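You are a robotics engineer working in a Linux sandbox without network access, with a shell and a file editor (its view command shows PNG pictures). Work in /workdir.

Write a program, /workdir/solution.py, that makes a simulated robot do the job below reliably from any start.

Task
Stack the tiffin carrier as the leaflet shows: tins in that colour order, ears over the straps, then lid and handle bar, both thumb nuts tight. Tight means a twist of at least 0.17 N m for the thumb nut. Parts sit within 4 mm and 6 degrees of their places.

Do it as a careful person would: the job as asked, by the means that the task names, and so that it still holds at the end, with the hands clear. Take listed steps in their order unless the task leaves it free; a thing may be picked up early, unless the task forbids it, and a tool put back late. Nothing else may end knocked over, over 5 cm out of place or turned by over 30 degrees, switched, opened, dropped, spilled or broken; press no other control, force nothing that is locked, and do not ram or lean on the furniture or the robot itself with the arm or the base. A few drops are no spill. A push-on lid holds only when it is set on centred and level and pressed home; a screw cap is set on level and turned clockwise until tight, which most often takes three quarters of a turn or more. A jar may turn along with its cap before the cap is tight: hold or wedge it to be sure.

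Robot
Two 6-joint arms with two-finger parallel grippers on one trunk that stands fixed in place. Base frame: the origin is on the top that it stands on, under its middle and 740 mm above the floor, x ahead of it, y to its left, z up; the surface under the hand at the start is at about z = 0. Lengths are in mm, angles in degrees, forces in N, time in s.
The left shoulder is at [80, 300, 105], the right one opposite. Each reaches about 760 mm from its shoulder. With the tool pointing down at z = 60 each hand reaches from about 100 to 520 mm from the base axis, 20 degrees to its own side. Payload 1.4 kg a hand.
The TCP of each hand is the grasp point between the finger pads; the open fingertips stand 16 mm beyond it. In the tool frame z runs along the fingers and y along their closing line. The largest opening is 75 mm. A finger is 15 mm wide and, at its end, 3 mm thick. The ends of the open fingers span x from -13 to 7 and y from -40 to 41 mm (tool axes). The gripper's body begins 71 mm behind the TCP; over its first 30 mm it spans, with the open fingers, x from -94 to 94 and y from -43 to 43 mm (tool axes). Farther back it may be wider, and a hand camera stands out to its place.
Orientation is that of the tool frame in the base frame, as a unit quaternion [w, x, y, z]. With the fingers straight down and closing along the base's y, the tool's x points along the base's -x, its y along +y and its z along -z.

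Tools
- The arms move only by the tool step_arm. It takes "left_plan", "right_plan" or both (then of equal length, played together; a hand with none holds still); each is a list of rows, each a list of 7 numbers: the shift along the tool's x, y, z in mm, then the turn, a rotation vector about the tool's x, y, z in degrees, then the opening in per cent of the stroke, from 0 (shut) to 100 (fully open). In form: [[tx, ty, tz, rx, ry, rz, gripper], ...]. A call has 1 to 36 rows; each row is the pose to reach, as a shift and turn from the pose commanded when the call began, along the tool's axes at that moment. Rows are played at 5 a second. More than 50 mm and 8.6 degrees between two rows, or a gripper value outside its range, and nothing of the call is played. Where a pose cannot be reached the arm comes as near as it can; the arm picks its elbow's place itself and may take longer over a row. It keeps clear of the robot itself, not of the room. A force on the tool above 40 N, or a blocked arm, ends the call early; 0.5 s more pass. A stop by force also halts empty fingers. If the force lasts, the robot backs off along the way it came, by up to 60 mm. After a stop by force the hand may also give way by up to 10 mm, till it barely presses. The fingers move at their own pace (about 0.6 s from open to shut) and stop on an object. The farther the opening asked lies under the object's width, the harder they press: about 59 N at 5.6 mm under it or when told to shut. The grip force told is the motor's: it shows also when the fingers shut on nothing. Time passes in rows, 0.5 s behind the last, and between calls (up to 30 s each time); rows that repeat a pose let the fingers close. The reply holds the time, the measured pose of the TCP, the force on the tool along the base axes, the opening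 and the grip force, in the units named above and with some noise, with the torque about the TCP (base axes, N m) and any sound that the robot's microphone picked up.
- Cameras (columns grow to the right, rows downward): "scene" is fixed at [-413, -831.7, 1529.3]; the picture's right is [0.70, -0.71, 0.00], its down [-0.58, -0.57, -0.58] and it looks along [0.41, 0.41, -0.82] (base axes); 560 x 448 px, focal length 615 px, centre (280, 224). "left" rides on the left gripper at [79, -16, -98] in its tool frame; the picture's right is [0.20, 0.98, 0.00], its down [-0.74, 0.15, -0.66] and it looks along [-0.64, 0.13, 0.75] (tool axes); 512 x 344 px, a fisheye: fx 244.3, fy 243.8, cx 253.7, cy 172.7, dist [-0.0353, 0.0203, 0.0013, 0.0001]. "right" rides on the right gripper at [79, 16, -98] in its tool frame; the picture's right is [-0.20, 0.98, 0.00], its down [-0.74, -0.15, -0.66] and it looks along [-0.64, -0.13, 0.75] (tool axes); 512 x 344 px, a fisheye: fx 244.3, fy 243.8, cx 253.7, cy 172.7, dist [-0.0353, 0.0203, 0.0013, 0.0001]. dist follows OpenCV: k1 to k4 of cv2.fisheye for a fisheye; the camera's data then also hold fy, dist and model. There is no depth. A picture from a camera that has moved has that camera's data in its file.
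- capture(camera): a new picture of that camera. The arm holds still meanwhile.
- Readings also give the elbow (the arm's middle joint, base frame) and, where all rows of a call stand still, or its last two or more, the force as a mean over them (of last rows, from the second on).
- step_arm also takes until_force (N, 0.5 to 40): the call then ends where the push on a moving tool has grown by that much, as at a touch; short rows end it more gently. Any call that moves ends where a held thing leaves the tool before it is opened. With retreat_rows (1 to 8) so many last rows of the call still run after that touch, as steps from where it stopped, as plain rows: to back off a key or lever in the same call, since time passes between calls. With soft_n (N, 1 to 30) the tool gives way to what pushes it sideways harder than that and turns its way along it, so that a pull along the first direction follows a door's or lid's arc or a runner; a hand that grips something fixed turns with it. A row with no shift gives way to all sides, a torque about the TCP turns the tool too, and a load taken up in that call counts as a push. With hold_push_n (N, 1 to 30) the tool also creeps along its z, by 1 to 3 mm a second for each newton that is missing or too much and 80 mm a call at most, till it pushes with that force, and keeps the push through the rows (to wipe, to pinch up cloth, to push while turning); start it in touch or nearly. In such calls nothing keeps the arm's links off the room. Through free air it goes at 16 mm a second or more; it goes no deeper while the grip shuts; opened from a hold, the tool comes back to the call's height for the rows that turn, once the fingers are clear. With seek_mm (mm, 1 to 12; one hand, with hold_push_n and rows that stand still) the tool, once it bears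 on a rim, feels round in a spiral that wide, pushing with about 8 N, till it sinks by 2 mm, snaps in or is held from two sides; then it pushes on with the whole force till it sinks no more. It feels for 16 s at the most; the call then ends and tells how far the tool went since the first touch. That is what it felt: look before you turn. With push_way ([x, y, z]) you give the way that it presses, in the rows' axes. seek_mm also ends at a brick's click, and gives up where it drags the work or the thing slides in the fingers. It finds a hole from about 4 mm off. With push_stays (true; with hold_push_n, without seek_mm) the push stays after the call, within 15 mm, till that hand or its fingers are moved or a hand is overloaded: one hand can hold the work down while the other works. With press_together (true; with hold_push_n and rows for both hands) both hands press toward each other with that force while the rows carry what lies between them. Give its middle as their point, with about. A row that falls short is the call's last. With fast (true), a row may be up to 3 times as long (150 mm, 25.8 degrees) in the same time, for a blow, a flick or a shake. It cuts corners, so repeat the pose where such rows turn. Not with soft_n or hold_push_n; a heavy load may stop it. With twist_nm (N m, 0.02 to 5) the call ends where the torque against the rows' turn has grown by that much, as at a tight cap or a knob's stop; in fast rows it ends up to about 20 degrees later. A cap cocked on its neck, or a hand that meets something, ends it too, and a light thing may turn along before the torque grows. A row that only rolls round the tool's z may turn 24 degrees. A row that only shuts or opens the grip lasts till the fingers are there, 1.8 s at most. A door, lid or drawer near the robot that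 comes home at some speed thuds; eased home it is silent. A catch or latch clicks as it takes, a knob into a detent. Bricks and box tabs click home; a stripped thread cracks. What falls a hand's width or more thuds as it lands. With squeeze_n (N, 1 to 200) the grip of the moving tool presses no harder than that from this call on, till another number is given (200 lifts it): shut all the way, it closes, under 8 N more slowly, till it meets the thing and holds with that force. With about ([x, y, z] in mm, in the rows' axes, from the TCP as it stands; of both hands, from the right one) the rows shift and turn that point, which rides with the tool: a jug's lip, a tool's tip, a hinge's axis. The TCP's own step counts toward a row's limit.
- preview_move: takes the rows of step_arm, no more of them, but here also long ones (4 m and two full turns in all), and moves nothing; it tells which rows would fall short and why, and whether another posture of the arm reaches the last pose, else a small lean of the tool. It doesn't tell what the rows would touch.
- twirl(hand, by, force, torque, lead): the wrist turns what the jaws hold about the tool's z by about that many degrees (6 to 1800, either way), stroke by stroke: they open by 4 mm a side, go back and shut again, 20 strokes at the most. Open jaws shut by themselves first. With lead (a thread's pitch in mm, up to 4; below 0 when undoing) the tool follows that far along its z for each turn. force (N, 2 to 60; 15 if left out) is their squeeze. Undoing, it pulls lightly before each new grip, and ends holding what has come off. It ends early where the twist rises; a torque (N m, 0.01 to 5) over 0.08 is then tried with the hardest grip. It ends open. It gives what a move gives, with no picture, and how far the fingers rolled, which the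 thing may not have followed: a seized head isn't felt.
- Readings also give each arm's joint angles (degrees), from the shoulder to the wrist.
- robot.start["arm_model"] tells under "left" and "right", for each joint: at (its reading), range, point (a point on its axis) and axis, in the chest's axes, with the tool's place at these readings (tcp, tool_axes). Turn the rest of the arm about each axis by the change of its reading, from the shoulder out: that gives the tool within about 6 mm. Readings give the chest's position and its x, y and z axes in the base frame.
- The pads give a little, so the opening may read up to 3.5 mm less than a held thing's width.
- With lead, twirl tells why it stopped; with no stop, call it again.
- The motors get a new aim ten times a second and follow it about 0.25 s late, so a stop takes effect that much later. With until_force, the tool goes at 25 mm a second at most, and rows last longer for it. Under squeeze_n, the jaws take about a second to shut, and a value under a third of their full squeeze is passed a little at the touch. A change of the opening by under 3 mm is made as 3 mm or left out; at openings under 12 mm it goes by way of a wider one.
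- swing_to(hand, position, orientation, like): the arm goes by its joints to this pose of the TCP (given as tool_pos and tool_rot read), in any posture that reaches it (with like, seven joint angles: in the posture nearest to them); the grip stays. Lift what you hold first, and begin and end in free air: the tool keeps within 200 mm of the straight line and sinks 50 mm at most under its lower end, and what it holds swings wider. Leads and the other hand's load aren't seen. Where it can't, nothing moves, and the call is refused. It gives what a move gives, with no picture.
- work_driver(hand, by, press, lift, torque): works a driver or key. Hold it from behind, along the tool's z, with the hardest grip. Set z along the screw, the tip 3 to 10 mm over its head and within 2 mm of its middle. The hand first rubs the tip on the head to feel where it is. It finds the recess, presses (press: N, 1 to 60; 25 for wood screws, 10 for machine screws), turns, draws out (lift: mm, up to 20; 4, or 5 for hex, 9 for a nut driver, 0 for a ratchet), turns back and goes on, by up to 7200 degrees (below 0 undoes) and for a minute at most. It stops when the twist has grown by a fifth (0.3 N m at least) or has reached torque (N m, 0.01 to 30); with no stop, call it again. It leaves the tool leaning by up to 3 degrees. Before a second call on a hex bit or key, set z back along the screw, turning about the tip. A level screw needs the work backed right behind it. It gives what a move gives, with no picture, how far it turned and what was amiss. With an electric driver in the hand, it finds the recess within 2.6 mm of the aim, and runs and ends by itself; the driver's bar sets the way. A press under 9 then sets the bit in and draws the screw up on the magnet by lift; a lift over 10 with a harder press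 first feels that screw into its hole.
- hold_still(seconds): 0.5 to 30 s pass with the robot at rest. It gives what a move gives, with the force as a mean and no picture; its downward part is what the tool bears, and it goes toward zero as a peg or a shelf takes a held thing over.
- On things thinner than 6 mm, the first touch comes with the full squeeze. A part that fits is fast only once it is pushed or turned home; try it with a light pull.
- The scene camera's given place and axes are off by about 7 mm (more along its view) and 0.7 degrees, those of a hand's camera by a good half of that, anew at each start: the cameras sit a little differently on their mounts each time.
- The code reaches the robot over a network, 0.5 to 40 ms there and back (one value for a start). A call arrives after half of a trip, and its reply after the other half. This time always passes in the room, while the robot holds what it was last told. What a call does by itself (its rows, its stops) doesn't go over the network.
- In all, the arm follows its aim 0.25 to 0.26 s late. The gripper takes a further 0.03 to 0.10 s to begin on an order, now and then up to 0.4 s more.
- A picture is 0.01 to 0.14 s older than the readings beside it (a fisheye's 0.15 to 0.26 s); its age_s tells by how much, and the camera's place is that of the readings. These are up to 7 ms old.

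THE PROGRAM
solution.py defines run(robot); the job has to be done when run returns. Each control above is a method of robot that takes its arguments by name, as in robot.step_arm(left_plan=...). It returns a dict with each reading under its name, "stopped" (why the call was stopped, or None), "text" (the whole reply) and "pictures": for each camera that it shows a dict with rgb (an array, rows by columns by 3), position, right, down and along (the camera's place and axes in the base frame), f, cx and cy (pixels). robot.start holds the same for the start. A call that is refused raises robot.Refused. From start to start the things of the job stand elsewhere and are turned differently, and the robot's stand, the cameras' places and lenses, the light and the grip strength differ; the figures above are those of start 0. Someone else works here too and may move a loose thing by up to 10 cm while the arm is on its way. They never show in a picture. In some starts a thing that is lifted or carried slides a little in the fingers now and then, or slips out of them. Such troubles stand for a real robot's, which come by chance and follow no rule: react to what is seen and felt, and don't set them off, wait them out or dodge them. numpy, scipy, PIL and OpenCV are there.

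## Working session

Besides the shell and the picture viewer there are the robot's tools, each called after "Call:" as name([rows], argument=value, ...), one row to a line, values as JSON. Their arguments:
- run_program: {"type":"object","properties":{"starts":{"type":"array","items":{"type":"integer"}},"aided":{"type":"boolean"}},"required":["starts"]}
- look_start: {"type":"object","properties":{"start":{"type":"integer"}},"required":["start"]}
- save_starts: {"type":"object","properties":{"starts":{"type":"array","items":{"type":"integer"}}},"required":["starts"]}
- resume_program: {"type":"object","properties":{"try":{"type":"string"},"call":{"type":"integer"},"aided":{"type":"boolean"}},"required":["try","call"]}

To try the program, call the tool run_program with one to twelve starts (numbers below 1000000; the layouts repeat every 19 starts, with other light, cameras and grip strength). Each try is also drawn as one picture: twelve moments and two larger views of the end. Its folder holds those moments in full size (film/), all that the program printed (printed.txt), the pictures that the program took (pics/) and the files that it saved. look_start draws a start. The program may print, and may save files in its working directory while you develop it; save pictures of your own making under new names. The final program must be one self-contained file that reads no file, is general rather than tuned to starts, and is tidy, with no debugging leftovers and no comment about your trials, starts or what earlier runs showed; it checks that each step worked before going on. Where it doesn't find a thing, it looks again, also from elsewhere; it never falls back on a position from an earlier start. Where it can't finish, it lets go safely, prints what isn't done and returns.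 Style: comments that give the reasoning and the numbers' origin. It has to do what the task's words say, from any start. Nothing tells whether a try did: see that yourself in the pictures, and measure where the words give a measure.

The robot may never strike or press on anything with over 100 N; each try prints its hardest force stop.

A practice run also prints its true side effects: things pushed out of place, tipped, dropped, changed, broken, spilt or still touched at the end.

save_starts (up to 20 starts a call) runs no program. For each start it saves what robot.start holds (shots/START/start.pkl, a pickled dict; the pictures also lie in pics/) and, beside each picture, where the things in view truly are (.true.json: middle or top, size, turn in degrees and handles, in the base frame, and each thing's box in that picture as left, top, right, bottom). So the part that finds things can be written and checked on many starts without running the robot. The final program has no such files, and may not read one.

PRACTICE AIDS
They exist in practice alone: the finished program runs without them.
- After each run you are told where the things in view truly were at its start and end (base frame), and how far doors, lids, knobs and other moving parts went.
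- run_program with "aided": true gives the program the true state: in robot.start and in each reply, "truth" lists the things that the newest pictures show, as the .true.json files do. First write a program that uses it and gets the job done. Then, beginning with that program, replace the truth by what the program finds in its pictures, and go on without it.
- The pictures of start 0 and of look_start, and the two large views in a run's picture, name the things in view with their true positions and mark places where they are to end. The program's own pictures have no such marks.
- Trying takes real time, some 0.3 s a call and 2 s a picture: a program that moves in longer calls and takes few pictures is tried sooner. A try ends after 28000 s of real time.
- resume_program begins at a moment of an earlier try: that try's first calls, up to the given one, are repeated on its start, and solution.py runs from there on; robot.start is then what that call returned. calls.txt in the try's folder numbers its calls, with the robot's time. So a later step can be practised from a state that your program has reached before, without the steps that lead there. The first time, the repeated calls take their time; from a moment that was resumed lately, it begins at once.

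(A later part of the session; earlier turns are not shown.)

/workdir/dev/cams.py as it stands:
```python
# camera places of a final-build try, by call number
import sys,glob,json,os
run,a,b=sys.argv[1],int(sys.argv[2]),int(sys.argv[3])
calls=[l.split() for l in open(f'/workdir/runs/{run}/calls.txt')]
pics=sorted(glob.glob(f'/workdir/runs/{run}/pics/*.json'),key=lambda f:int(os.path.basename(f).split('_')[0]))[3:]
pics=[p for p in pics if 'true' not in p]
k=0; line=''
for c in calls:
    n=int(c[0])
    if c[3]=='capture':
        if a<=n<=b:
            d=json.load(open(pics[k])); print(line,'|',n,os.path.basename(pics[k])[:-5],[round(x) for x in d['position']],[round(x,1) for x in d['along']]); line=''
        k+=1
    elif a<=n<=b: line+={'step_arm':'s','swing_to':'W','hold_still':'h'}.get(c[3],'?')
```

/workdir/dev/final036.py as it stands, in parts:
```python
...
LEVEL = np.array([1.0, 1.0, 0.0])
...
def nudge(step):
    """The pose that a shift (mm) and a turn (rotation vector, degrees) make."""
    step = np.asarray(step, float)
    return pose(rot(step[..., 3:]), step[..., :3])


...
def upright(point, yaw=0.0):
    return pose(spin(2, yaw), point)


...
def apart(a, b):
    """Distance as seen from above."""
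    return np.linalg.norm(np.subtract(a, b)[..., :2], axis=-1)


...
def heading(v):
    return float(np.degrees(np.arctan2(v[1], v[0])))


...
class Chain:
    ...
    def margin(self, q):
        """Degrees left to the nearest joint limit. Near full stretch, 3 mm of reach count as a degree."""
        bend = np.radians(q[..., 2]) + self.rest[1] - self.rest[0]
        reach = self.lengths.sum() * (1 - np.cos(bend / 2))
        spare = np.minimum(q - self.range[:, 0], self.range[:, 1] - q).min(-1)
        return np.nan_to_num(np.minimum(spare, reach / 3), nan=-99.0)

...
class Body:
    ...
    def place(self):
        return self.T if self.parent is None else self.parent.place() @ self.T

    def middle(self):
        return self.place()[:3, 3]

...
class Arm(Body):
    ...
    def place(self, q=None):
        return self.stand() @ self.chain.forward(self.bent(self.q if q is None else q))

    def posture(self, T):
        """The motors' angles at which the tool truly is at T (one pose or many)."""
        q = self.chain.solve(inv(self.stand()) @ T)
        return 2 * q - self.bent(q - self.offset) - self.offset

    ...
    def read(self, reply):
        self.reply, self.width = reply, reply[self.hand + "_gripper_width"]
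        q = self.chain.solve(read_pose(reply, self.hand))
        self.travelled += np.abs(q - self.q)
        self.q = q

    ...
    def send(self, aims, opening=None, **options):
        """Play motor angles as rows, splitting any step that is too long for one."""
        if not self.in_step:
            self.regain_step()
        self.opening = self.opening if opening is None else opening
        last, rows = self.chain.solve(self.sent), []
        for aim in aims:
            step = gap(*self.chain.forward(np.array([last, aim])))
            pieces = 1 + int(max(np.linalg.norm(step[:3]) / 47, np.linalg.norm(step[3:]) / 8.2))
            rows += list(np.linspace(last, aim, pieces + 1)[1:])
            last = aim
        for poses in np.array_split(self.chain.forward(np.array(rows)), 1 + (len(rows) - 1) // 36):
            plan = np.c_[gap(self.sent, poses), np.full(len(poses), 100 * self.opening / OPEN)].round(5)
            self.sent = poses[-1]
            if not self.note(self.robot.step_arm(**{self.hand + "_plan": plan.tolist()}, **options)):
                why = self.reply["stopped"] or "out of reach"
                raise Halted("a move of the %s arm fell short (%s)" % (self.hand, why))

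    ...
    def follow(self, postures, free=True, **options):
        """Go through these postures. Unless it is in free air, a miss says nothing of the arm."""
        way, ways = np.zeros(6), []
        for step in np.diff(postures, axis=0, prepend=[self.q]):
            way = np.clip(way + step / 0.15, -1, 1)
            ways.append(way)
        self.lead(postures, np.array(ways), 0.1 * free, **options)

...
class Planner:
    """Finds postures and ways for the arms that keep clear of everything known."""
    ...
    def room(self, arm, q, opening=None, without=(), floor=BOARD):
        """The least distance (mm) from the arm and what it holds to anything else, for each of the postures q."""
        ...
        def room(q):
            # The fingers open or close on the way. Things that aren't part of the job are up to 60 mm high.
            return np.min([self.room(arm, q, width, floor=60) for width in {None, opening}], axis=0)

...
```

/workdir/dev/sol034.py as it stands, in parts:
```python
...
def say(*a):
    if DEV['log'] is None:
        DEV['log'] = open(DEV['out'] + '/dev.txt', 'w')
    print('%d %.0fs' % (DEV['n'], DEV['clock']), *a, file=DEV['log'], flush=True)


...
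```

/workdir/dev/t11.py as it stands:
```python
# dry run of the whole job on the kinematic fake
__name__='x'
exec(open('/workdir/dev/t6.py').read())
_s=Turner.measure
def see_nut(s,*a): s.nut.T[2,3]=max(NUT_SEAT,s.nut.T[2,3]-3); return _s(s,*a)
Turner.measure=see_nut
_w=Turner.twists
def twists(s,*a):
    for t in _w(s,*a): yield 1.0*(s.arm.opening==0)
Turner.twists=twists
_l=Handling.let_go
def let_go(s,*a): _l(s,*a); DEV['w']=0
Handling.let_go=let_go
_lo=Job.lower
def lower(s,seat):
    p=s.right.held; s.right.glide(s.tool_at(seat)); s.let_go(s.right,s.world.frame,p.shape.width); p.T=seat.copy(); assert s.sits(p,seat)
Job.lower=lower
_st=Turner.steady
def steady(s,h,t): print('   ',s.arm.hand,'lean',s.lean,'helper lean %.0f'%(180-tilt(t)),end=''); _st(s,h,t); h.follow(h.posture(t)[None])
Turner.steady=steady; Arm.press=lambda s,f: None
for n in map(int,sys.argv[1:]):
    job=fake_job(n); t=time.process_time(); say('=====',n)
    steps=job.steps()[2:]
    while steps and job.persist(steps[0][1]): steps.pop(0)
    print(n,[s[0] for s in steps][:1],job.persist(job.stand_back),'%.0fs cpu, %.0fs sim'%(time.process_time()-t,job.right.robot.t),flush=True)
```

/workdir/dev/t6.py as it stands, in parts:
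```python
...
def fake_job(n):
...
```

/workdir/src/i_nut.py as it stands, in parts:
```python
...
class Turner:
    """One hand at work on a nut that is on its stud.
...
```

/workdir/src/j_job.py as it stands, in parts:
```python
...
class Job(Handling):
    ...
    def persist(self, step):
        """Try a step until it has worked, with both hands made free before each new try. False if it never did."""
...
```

```bash
cd /workdir && cat > dev/t32.py <<'EOF'
# Monte Carlo dry run: layouts jittered, arm errors drawn as seen
import sys
args=sys.argv[1:]; sys.argv=sys.argv[:1]
exec(open('/workdir/dev/t11.py').read())
Turner.steady=lambda s,h,t:(_st(s,h,t),h.follow(h.posture(t)[None]))
LOG=[]
def say(*a):
    if str(a[0]) in('SETBACK','NO VANTAGE'): LOG.append(' '.join(map(str,a[1:])))
def random_job(seed):
    g=np.random.default_rng(seed); n=seed%19; job=fake_job(n); W=job.world
    for a in W.arms:
        a.offset=g.normal([0,.15,-.1,0,0,0],[.3,.4,.4,2.6,1.3,2.6]); a.bend=np.array([0,.04,.09,.4,1.15,.5])
        a.parent.T=a.parent.T@nudge(g.normal([0,0,0,0,-.9,0],[7,3.5,2.3,.2,.35,.25]))
    F=W.frame.T.copy()
    for _ in range(200):
        p=F[:3,3]+g.uniform(-20,20,3)*LEVEL; W.frame.T=upright(p,g.uniform(0,360))
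        if min(apart(p,t.middle()) for t in W.tins+[W.lid])>170 and W.leaflet.middle()[0]-p[0]>120: break
    for t in W.tins:
        if g.random()<.5: t.T=upright(t.middle(),g.uniform(0,360))
    return job
if __name__=='x' and args:
  _print=print
  for seed in range(int(args[0]),int(args[1])):
    job=random_job(seed); del LOG[:]; W=job.world; t=time.process_time()
    print=lambda *a,**k:None
    steps=job.steps()[2:]
    while steps and job.persist(steps[0][1]): steps.pop(0)
    ok=job.persist(job.stand_back); print=_print
    print(seed,W.frame.middle()[:2].round(),'%.0f'%heading(W.frame.T[:3,0]),job.right.offset[3:].round(1),'FAIL '+steps[0][0] if steps else 'ok',ok,'%.0fs'%(time.process_time()-t),len(LOG),sorted(set(LOG)),flush=True)
EOF
export OMP_NUM_THREADS=1 OPENBLAS_NUM_THREADS=1
python3 - <<'EOF'
import sys
sys.argv=sys.argv[:1]
exec(open('/workdir/dev/t11.py').read())
for n in range(19):
    W=fake_job(n).world
    print(n,W.frame.middle()[:2].round(),round(heading(W.frame.T[:3,0])),'leaflet',W.leaflet.middle()[:2].round(),'dist',round(apart(W.frame.middle(),W.arms[0].chain.base)))
EOF
(python3 dev/t32.py 0 40 > /tmp/o1.txt 2>&1 &) ; timeout 560 python3 dev/t32.py 40 80 > /tmp/o2.txt 2>&1; cat /tmp/o1.txt /tmp/o2.txt | cut -c1-330
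```

```text
0 [ 351.00 -191.00] -84 leaflet [ 527.00 -220.00] dist 311
1 [ 339.00 -197.00] 156 leaflet [ 480.00 -215.00] dist 297
2 [343.00 -36.00] 44 leaflet [541.00 -43.00] dist 387
3 [ 404.00 -134.00] -159 leaflet [531.00 -95.00] dist 382
4 [ 308.00 -139.00] -14 leaflet [ 539.00 -165.00] dist 296
5 [ 328.00 -185.00] -84 leaflet [ 480.00 -210.00] dist 292
6 [ 295.00 -204.00] -80 leaflet [ 482.00 -195.00] dist 254
7 [ 413.00 -200.00] 6 leaflet [ 524.00 -199.00] dist 367
8 [339.00 -55.00] 7 leaflet [528.00 -80.00] dist 371
9 [290.00 -67.00] -3 leaflet [532.00 -45.00] dist 327
10 [382.00 -47.00] 27 leaflet [536.00 -67.00] dist 409
11 [ 359.00 -141.00] 111 leaflet [ 487.00 -122.00] dist 339
12 [368.00 -53.00] -1 leaflet [528.00 -26.00] dist 395
13 [ 318.00 -148.00] 22 leaflet [ 488.00 -168.00] dist 299
14 [382.00 -67.00] -91 leaflet [516.00 -36.00] dist 398
15 [ 349.00 -147.00] -98 leaflet [ 534.00 -153.00] dist 327
16 [ 297.00 -145.00] 34 leaflet [ 529.00 -150.00] dist 283
17 [ 353.00 -159.00] -89 leaflet [ 538.00 -137.00] dist 325
18 [ 274.00 -149.00] 103 leaflet [ 482.00 -145.00] dist 262
0 [ 356.00 -196.00] -7 [ 0.30 -0.70  0.90] ok True 27s 0 []
1 [ 357.00 -188.00] 100 [-3.40  1.20  1.20] ok True 23s 0 []
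2 [336.00 -19.00] -110 [-6.30  2.30  3.00] ok True 20s 0 []
3 [ 385.00 -126.00] 33 [-1.50 -0.60 -0.60] ok True 24s 2 ["the right hand can't take the thumb nut where it lies ['screw_on', 'bring', 'take', 'take']"]
4 [ 308.00 -139.00] -15 [ 1.70 -2.10 -0.00] ok True 21s 0 []
5 [ 335.00 -170.00] -38 [ 1.10  1.50  0.30] ok True 23s 0 []
6 [ 279.00 -189.00] 158 [-0.40  1.30  3.50] ok True 19s 0 []
7 [ 394.00 -199.00] -30 [-2.30 -0.60 -2.60] ok True 22s 0 []
8 [320.00 -68.00] 142 [-0.90 -3.00 -0.50] ok True 18s 0 []
9 [305.00 -50.00] -160 [ 1.70  1.50 -1.20] ok True 20s 0 []
10 [383.00 -54.00] -142 [ 0.70 -0.30  0.30] ok True 19s 0 []
11 [ 353.00 -137.00] -71 [-1.30 -0.40 -1.40] ok True 23s 0 []
12 [351.00 -36.00] -46 [ 1.90  2.10 -3.10] ok True 26s 0 []
13 [ 299.00 -144.00] 42 [ 0.20  1.70  1.00] ok True 21s 0 []
14 [389.00 -86.00] -46 [-7.60 -0.50  3.20] ok True 23s 0 []
15 [ 343.00 -143.00] -72 [-1.40  0.70  2.10] ok True 23s 0 []
16 [ 308.00 -148.00] -151 [ 2.70  2.40 -1.00] ok True 22s 0 []
17 [ 366.00 -163.00] 129 [-3.30 -2.50  0.00] ok True 22s 0 []
18 [ 291.00 -164.00] -162 [-2.90  2.60  2.40] ok True 26s 0 []
19 [ 362.00 -189.00] -16 [-1.60  0.90 -3.80] ok True 23s 0 []
20 [ 347.00 -192.00] 107 [ 0.80  0.50 -1.30] ok True 28s 0 []
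21 [333.00 -37.00] -142 [ 4.40 -0.10 -2.10] ok True 29s 0 []
22 [ 411.00 -137.00] -171 [-1.60  1.90 -4.20] ok True 25s 0 []
40 [340.00 -42.00] -137 [ 2.00 -1.30 -2.70] ok True 27s 0 []
41 [ 393.00 -147.00] 53 [ 1.30 -1.70  2.90] ok True 25s 0 []
42 [ 319.00 -151.00] 16 [ 2.40 -2.50 -3.40] ok True 24s 0 []
43 [ 348.00 -204.00] -86 [-2.40 -2.60  2.50] ok True 18s 0 []
44 [ 283.00 -212.00] 100 [ 3.00  1.10  1.50] ok True 19s 0 []
45 [ 397.00 -188.00] 41 [ 2.20 -0.20  0.70] ok True 24s 0 []
46 [321.00 -46.00] -36 [ 1.90 -1.50 -3.70] ok True 19s 0 []
47 [300.00 -49.00] -101 [-5.00 -1.80 -2.10] ok True 20s 1 ["the right hand can't take the handle bar where it lies ['put_bar', 'bring', 'take', 'take']"]
48 [377.00 -39.00] 55 [ 3.70  0.20 -2.60] ok True 31s 1 ["there is no clear way for the right arm ['stack_tin', 'bring', 'take', 'take', 'travel']"]
49 [ 342.00 -154.00] -172 [-4.00  0.20  0.30] ok True 20s 0 []
50 [366.00 -60.00] 170 [-3.60  2.20 -0.50] ok True 40s 2 ["there is no clear way for the right arm ['stack_tin', 'bring', 'take', 'take', 'travel']"]
51 [ 302.00 -154.00] 61 [ 3.30 -0.40 -2.90] ok True 20s 0 []
52 [384.00 -80.00] 91 [-0.20  0.40  1.70] ok True 25s 0 []
53 [ 365.00 -135.00] -40 [-2.40 -1.50  1.30] ok True 25s 0 []
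54 [ 289.00 -140.00] -17 [ 4.50 -0.70  3.40] ok True 25s 0 []
55 [ 345.00 -155.00] 64 [ 3.80 -1.60  0.10] ok True 19s 0 []
56 [ 278.00 -140.00] -87 [ 2.30  0.50  3.90] ok True 27s 0 []
57 [ 352.00 -184.00] -36 [ 3.50  0.20  1.00] ok True 28s 0 []
58 [ 325.00 -183.00] 167 [-3.60 -1.00 -0.60] ok True 26s 0 []
59 [349.00 -47.00] -129 [-0.00 -1.20 -1.50] ok True 27s 0 []
60 [ 403.00 -131.00] 24 [-3.30 -1.70  2.80] ok True 26s 0 []
61 [ 308.00 -131.00] 42 [-2.90 -2.30  1.70] ok True 28s 0 []
```

```bash
cd /workdir && cat > dev/t33.py <<'EOF'
# dry runs with a far frame
import sys
a_=sys.argv[1:]; sys.argv=sys.argv[:1]
exec(open('/workdir/dev/t32.py').read())
_print=print
for seed in range(int(a_[0]),int(a_[1])):
    g=np.random.default_rng(1000+seed); job=random_job(seed*19+g.choice([2,8,10,12,14])); del LOG[:]; W=job.world; t=time.process_time()
    y=W.frame.middle()[1]
    W.frame.T=upright([g.uniform(375,420),y,0],g.uniform(0,360))
    print=lambda *a,**k:None
    steps=job.steps()[2:]
    while steps and job.persist(steps[0][1]): steps.pop(0)
    ok=job.persist(job.stand_back); print=_print
    print(seed,W.frame.middle()[:2].round(),'d %.0f yaw %.0f'%(apart(W.frame.middle(),job.right.chain.base),heading(W.frame.T[:3,0])%180),job.right.offset[3:].round(1),'FAIL '+steps[0][0] if steps else 'ok',ok,'%.0fs'%(time.process_time()-t),len(LOG),sorted(set(LOG)),flush=True)
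EOF
export OMP_NUM_THREADS=1 OPENBLAS_NUM_THREADS=1
timeout 560 python3 dev/t33.py 0 20 > /tmp/o2.txt 2>&1; tail -n +24 /tmp/o1.txt | cut -c1-330; cat /tmp/o2.txt | cut -c1-330
```

```text
23 [ 321.00 -149.00] -85 [-6.00  0.60 -5.50] ok True 25s 0 []
24 [ 337.00 -176.00] 168 [-0.50 -0.40 -0.60] ok True 27s 0 []
25 [ 295.00 -199.00] 26 [-5.90  0.00  2.40] ok True 23s 0 []
26 [ 396.00 -195.00] -43 [ 4.10  1.70 -1.10] ok True 24s 0 []
27 [350.00 -51.00] -40 [-2.80  1.10 -0.40] ok True 24s 0 []
28 [273.00 -58.00] 106 [-1.40  0.40  2.40] ok True 25s 0 []
29 [392.00 -28.00] -139 [-0.40  0.10 -0.60] ok True 22s 0 []
30 [ 356.00 -156.00] -26 [-0.60 -0.40  6.10] ok True 20s 0 []
31 [376.00 -45.00] -115 [-2.50  1.00  0.70] ok True 26s 0 []
32 [ 331.00 -130.00] 24 [ 1.70 -0.80 -4.80] ok True 20s 0 []
33 [372.00 -55.00] -69 [ 0.10 -2.00  2.60] ok True 26s 0 []
34 [ 329.00 -133.00] 7 [ 1.30  0.80 -0.50] ok True 21s 0 []
35 [ 287.00 -126.00] 78 [ 1.90  1.90  0.00] ok True 23s 0 []
36 [ 355.00 -168.00] 153 [-0.60  1.50  0.30] ok True 21s 0 []
37 [ 285.00 -169.00] 7 [ 1.70  1.20  1.40] ok True 27s 0 []
38 [ 359.00 -197.00] -80 [ 2.30  0.60  4.00] ok True 25s 0 []
39 [ 350.00 -185.00] -176 [-2.30 -1.50  0.90] ok True 25s 0 []
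0 [402.00 -68.00] d 413 yaw 170 [-0.90 -3.00 -0.50] ok True 27s 0 []
1 [376.00 -55.00] d 400 yaw 68 [ 0.10 -2.00  2.60] ok True 26s 0 []
2 [391.00 -60.00] d 409 yaw 89 [-3.60  2.20 -0.50] ok True 25s 0 []
3 [387.00 -41.00] d 417 yaw 178 [-4.10 -0.80 -2.00] ok True 22s 0 []
4 [381.00 -40.00] d 413 yaw 50 [ 1.10 -0.50  2.40] ok True 23s 0 []
5 [417.00 -58.00] d 431 yaw 103 [-0.10 -0.30  2.80] ok True 21s 0 []
6 [402.00 -52.00] d 422 yaw 107 [-3.10  1.10  1.60] ok True 23s 1 ["the right hand can't take the handle bar where it lies ['put_bar', 'bring', 'take', 'take']"]
7 [412.00 -28.00] d 445 yaw 51 [-3.40  3.50 -2.50] ok True 22s 0 []
8 [412.00 -71.00] d 420 yaw 78 [ 0.50 -0.20 -6.00] ok True 21s 0 []
9 [390.00 -55.00] d 410 yaw 18 [ 3.40 -0.50 -5.10] ok True 24s 0 []
10 [399.00 -51.00] d 421 yaw 150 [-1.00 -1.50  3.90] ok True 22s 0 []
11 [400.00 -50.00] d 422 yaw 77 [ 0.30  2.00  1.00] ok True 25s 0 []
12 [410.00 -39.00] d 437 yaw 86 [-1.50 -0.20 -1.80] ok True 24s 0 []
13 [379.00 -53.00] d 403 yaw 62 [-1.00  1.40 -0.50] ok True 27s 0 []
14 [401.00 -64.00] d 415 yaw 143 [ 3.10 -0.20 -1.60] ok True 25s 0 []
15 [402.00 -41.00] d 429 yaw 51 [ 1.20  1.50 -2.00] ok True 24s 0 []
16 [395.00 -58.00] d 413 yaw 127 [-0.20  1.60  1.00] ok True 22s 0 []
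17 [412.00 -68.00] d 422 yaw 170 [-0.70  3.20  1.10] ok True 23s 0 []
18 [395.00 -67.00] d 408 yaw 134 [ 0.90 -0.80 -0.90] ok True 20s 0 []
19 [393.00 -52.00] d 415 yaw 168 [-1.70  0.30  0.70] ok True 16s 0 []
```

```bash
cd /workdir && cmp solution.py dev/final036.py && echo same && cat src/*.py | grep -v '# dev$' | cmp - solution.py && echo "src same"; pgrep -af "dev/t3"
cat > /tmp/t.py <<'EOF'
import sys
sys.argv=sys.argv[:1]
exec(open('/workdir/dev/t32.py').read())
_route=Planner.route
def route(s,arm,goal,opening):
    p=_route(s,arm,goal,opening)
    if p is None:
        e=np.array([arm.q,goal])
        print('\nNOWAY',arm.hand,'q',arm.q.round(),'goal',goal.round(),'at',arm.place(goal)[:3,3].round(),'margin',arm.chain.margin(e),'room',[s.room(arm,e,w,floor=60).round() for w in (None,opening)],[f.name for f in traceback.extract_stack()][-6:-1])
    return p
Planner.route=route
for seed in (48,50):
    job=random_job(seed); steps=job.steps()[2:5]
    while steps and job.persist(steps[0][1]): steps.pop(0)
EOF
export OMP_NUM_THREADS=1 OPENBLAS_NUM_THREADS=1; timeout 300 python3 /tmp/t.py 2>&1 | cut -c1-400; python3 dev/cams.py 036_start204 1 1087 | awk 'NR%1==0' | grep -n "left" | cut -c1-110 | head -80
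```

```text
same
src same

NOWAY right q [-39.00 -22.00  -1.00 -27.00  -1.00   3.00] goal [ 51.00  41.00 -32.00 -47.00 -23.00 -30.00] at [ 438.00   93.00   95.00] margin [ 24.57  12.88] room [array([ 99.00,   7.00]), array([ 99.00,  13.00])] ['stack_tin', 'bring', 'take', 'take', 'travel']
6:ssh | 24 030_left [188, 251, 260] [0.7, -0.1, -0.7]
7:sh | 27 034_left [376, 179, 298] [0.4, 0.5, -0.8]
8:sh | 30 038_left [147, 114, 303] [0.4, -0.1, -0.9]
9:sh | 33 041_left [225, 69, 219] [0.4, 0.2, -0.9]
11:ssh | 41 051_left [294, 312, 189] [0.8, -0.1, -0.6]
38:ssh | 149 175_left [313, 132, 242] [0.7, -0.4, -0.6]
39:h | 151 177_left [313, 132, 242] [0.7, -0.4, -0.6]
41:sssh | 158 184_left [313, 132, 242] [0.7, -0.4, -0.6]
70:ssh | 274 309_left [299, 256, 156] [0.9, 0.1, -0.5]
71:ssssh | 280 316_left [296, 257, 150] [0.8, 0.1, -0.5]
72:sh | 283 319_left [158, 235, 156] [0.7, -0.4, -0.5]
73:ssssh | 289 325_left [158, 231, 144] [0.7, -0.4, -0.5]
85:ssh | 344 383_left [227, 349, 158] [0.7, 0.2, -0.7]
86:sh | 347 386_left [235, 322, 186] [0.7, 0.2, -0.7]
87:sh | 350 389_left [339, 276, 167] [0.3, 0.7, -0.7]
88:sh | 353 393_left [248, 451, 132] [0.5, -0.7, -0.4]
89:sh | 356 396_left [330, 320, 182] [-0.2, 0.4, -0.9]
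90:ssssssh | 364 404_left [331, 318, 180] [-0.2, 0.4, -0.9]
91:sh | 367 408_left [180, 277, 81] [0.5, -0.8, -0.2]
92:ssssh | 373 414_left [181, 277, 69] [0.5, -0.8, -0.1]
134:ssWsh | 624 677_left [305, 328, 141] [0.8, 0.3, -0.5]
135:sh | 627 680_left [360, 224, 114] [0.8, 0.6, -0.3]
136:ssh | 631 684_left [321, 307, 139] [0.8, 0.2, -0.5]
137:ssssssh | 639 692_left [323, 306, 137] [0.8, 0.2, -0.5]
138:sh | 642 696_left [161, 234, 139] [0.7, -0.5, -0.5]
139:ssssh | 648 702_left [161, 235, 129] [0.7, -0.5, -0.5]
147:ssh | 697 752_left [322, -18, 294] [-0.0, -0.4, -0.9]
148:h | 699 754_left [322, -18, 294] [-0.0, -0.4, -0.9]
150:ssssssssssssssh | 717 772_left [322, -18, 293] [-0.0, -0.4, -0.9]
152:sh | 722 777_left [322, -18, 293] [-0.0, -0.4, -0.9]
154:sssh | 729 784_left [322, -18, 293] [-0.0, -0.4, -0.9]
159:ssh | 750 806_left [195, 198, 194] [0.6, -0.3, -0.7]
160:sh | 753 809_left [111, 134, 118] [0.9, 0.3, -0.4]
191:ssWsh | 918 980_left [329, 137, 247] [0.4, -0.9, -0.1]
192:ssssssssssssssssssh | 938 1000_left [343, 125, 201] [0.4, -0.9, -0.2]
193:sssssssssssssssssssssssssssh | 967 1029_left [342, 127, 200] [0.4, -0.9, -0.2]
194:ssssssssssssssssssh | 987 1049_left [342, 126, 199] [0.4, -0.9, -0.2]
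195:ssssssssssssssssssssh | 1009 1072_left [350, 127, 199] [0.4, -0.9, -0.2]
196:h | 1011 1074_left [350, 127, 199] [0.4, -0.9, -0.2]
197:sssssh | 1018 1081_left [244, -36, 217] [1.0, 0.1, -0.2]
```

```bash
cd /workdir && grep -a "SETBACK" runs/02[6-9]_*/dev.txt runs/03[045]_*/dev.txt | grep -a "left the tool\|didn't come along\|in the hand" | sed 's/runs\///; s/\/dev.txt//; s/a move of the //; s/arm fell short (stopped in //; s/: the held thing left the tool; the commanded pose is now the measured one)//' | cut -c1-170; grep -l "left the tool" runs/03[16]_*/printed.txt
```

```text
026_start10:1342 1180s SETBACK the thumb nut isn't to be seen in the hand ['screw_on', 'lower', 'watch']
026_start10:2284 1970s SETBACK the thumb nut isn't to be seen in the hand ['screw_on', 'mate', 'watch']
026_start10:2342 2040s SETBACK the thumb nut isn't to be seen in the hand ['screw_on', 'mate', 'watch']
026_start10:2384 2097s SETBACK the thumb nut isn't to be seen in the hand ['screw_on', 'mate', 'watch']
026_start11:172 225s SETBACK the right arm stopped (stopped in row 5 (right hand) ['stack_tin', 'bring', 'take', 'glide', 'follow', 'lead']
026_start16:1926 1630s SETBACK the right arm stopped (stopped in row 4 (right hand) ['put_lid', 'bring', 'travel', 'follow', 'lead']
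026_start16:2073 1781s SETBACK the thumb nut isn't to be seen in the hand ['screw_on', 'lower', 'watch']
026_start3:1075 973s SETBACK the thumb nut isn't to be seen in the hand ['screw_on', 'mate', 'watch']
026_start7:281 312s SETBACK the tin isn't to be seen in the hand ['stack_tin', 'mate', 'watch']
026_start7:1048 930s SETBACK the tin isn't to be seen in the hand ['stack_tin', 'mate', 'watch']
026_start8:60 109s SETBACK the tin isn't to be seen in the hand ['stack_tin', 'mate', 'watch']
026_start8:100 161s SETBACK the right arm stopped (stopped in row 5 (right hand) ['stack_tin', 'bring', 'travel', 'follow', 'lead']
026_start8:186 236s SETBACK the tin isn't to be seen in the hand ['stack_tin', 'mate', 'watch']
026_start8:397 438s SETBACK the right arm stopped (stopped in row 4 (right hand) ['stack_tin', 'bring', 'travel', 'follow', 'lead']
027_start16:224 249s SETBACK the right arm stopped (stopped in row 5 (right hand) ['put_lid', 'bring', 'travel', 'follow', 'lead']
027_start2:168 203s SETBACK the tin didn't come along ['stack_tin', 'bring', 'take']
028_start44:179 202s SETBACK the right arm stopped (stopped in row 5 (right hand) ['stack_tin', 'bring', 'take', 'lift', 'rise', 'glide', 'follow', 'lead']
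028_start44:441 473s SETBACK the right arm stopped (stopped in row 6 (right hand) ['screw_on', 'bring', 'take', 'lift', 'rise', 'glide', 'follow', 'lead']
028_start56:60 92s SETBACK the right arm stopped (stopped in row 10 (right hand) ['stack_tin', 'mate', 'glide', 'follow', 'lead']
030_start72:574 771s SETBACK right row 6 (right hand) ['screw_on', 'bring', 'travel', 'follow', 'lead', 'send']
runs/031_start104/printed.txt
runs/031_start107/printed.txt
runs/036_start200/printed.txt
```

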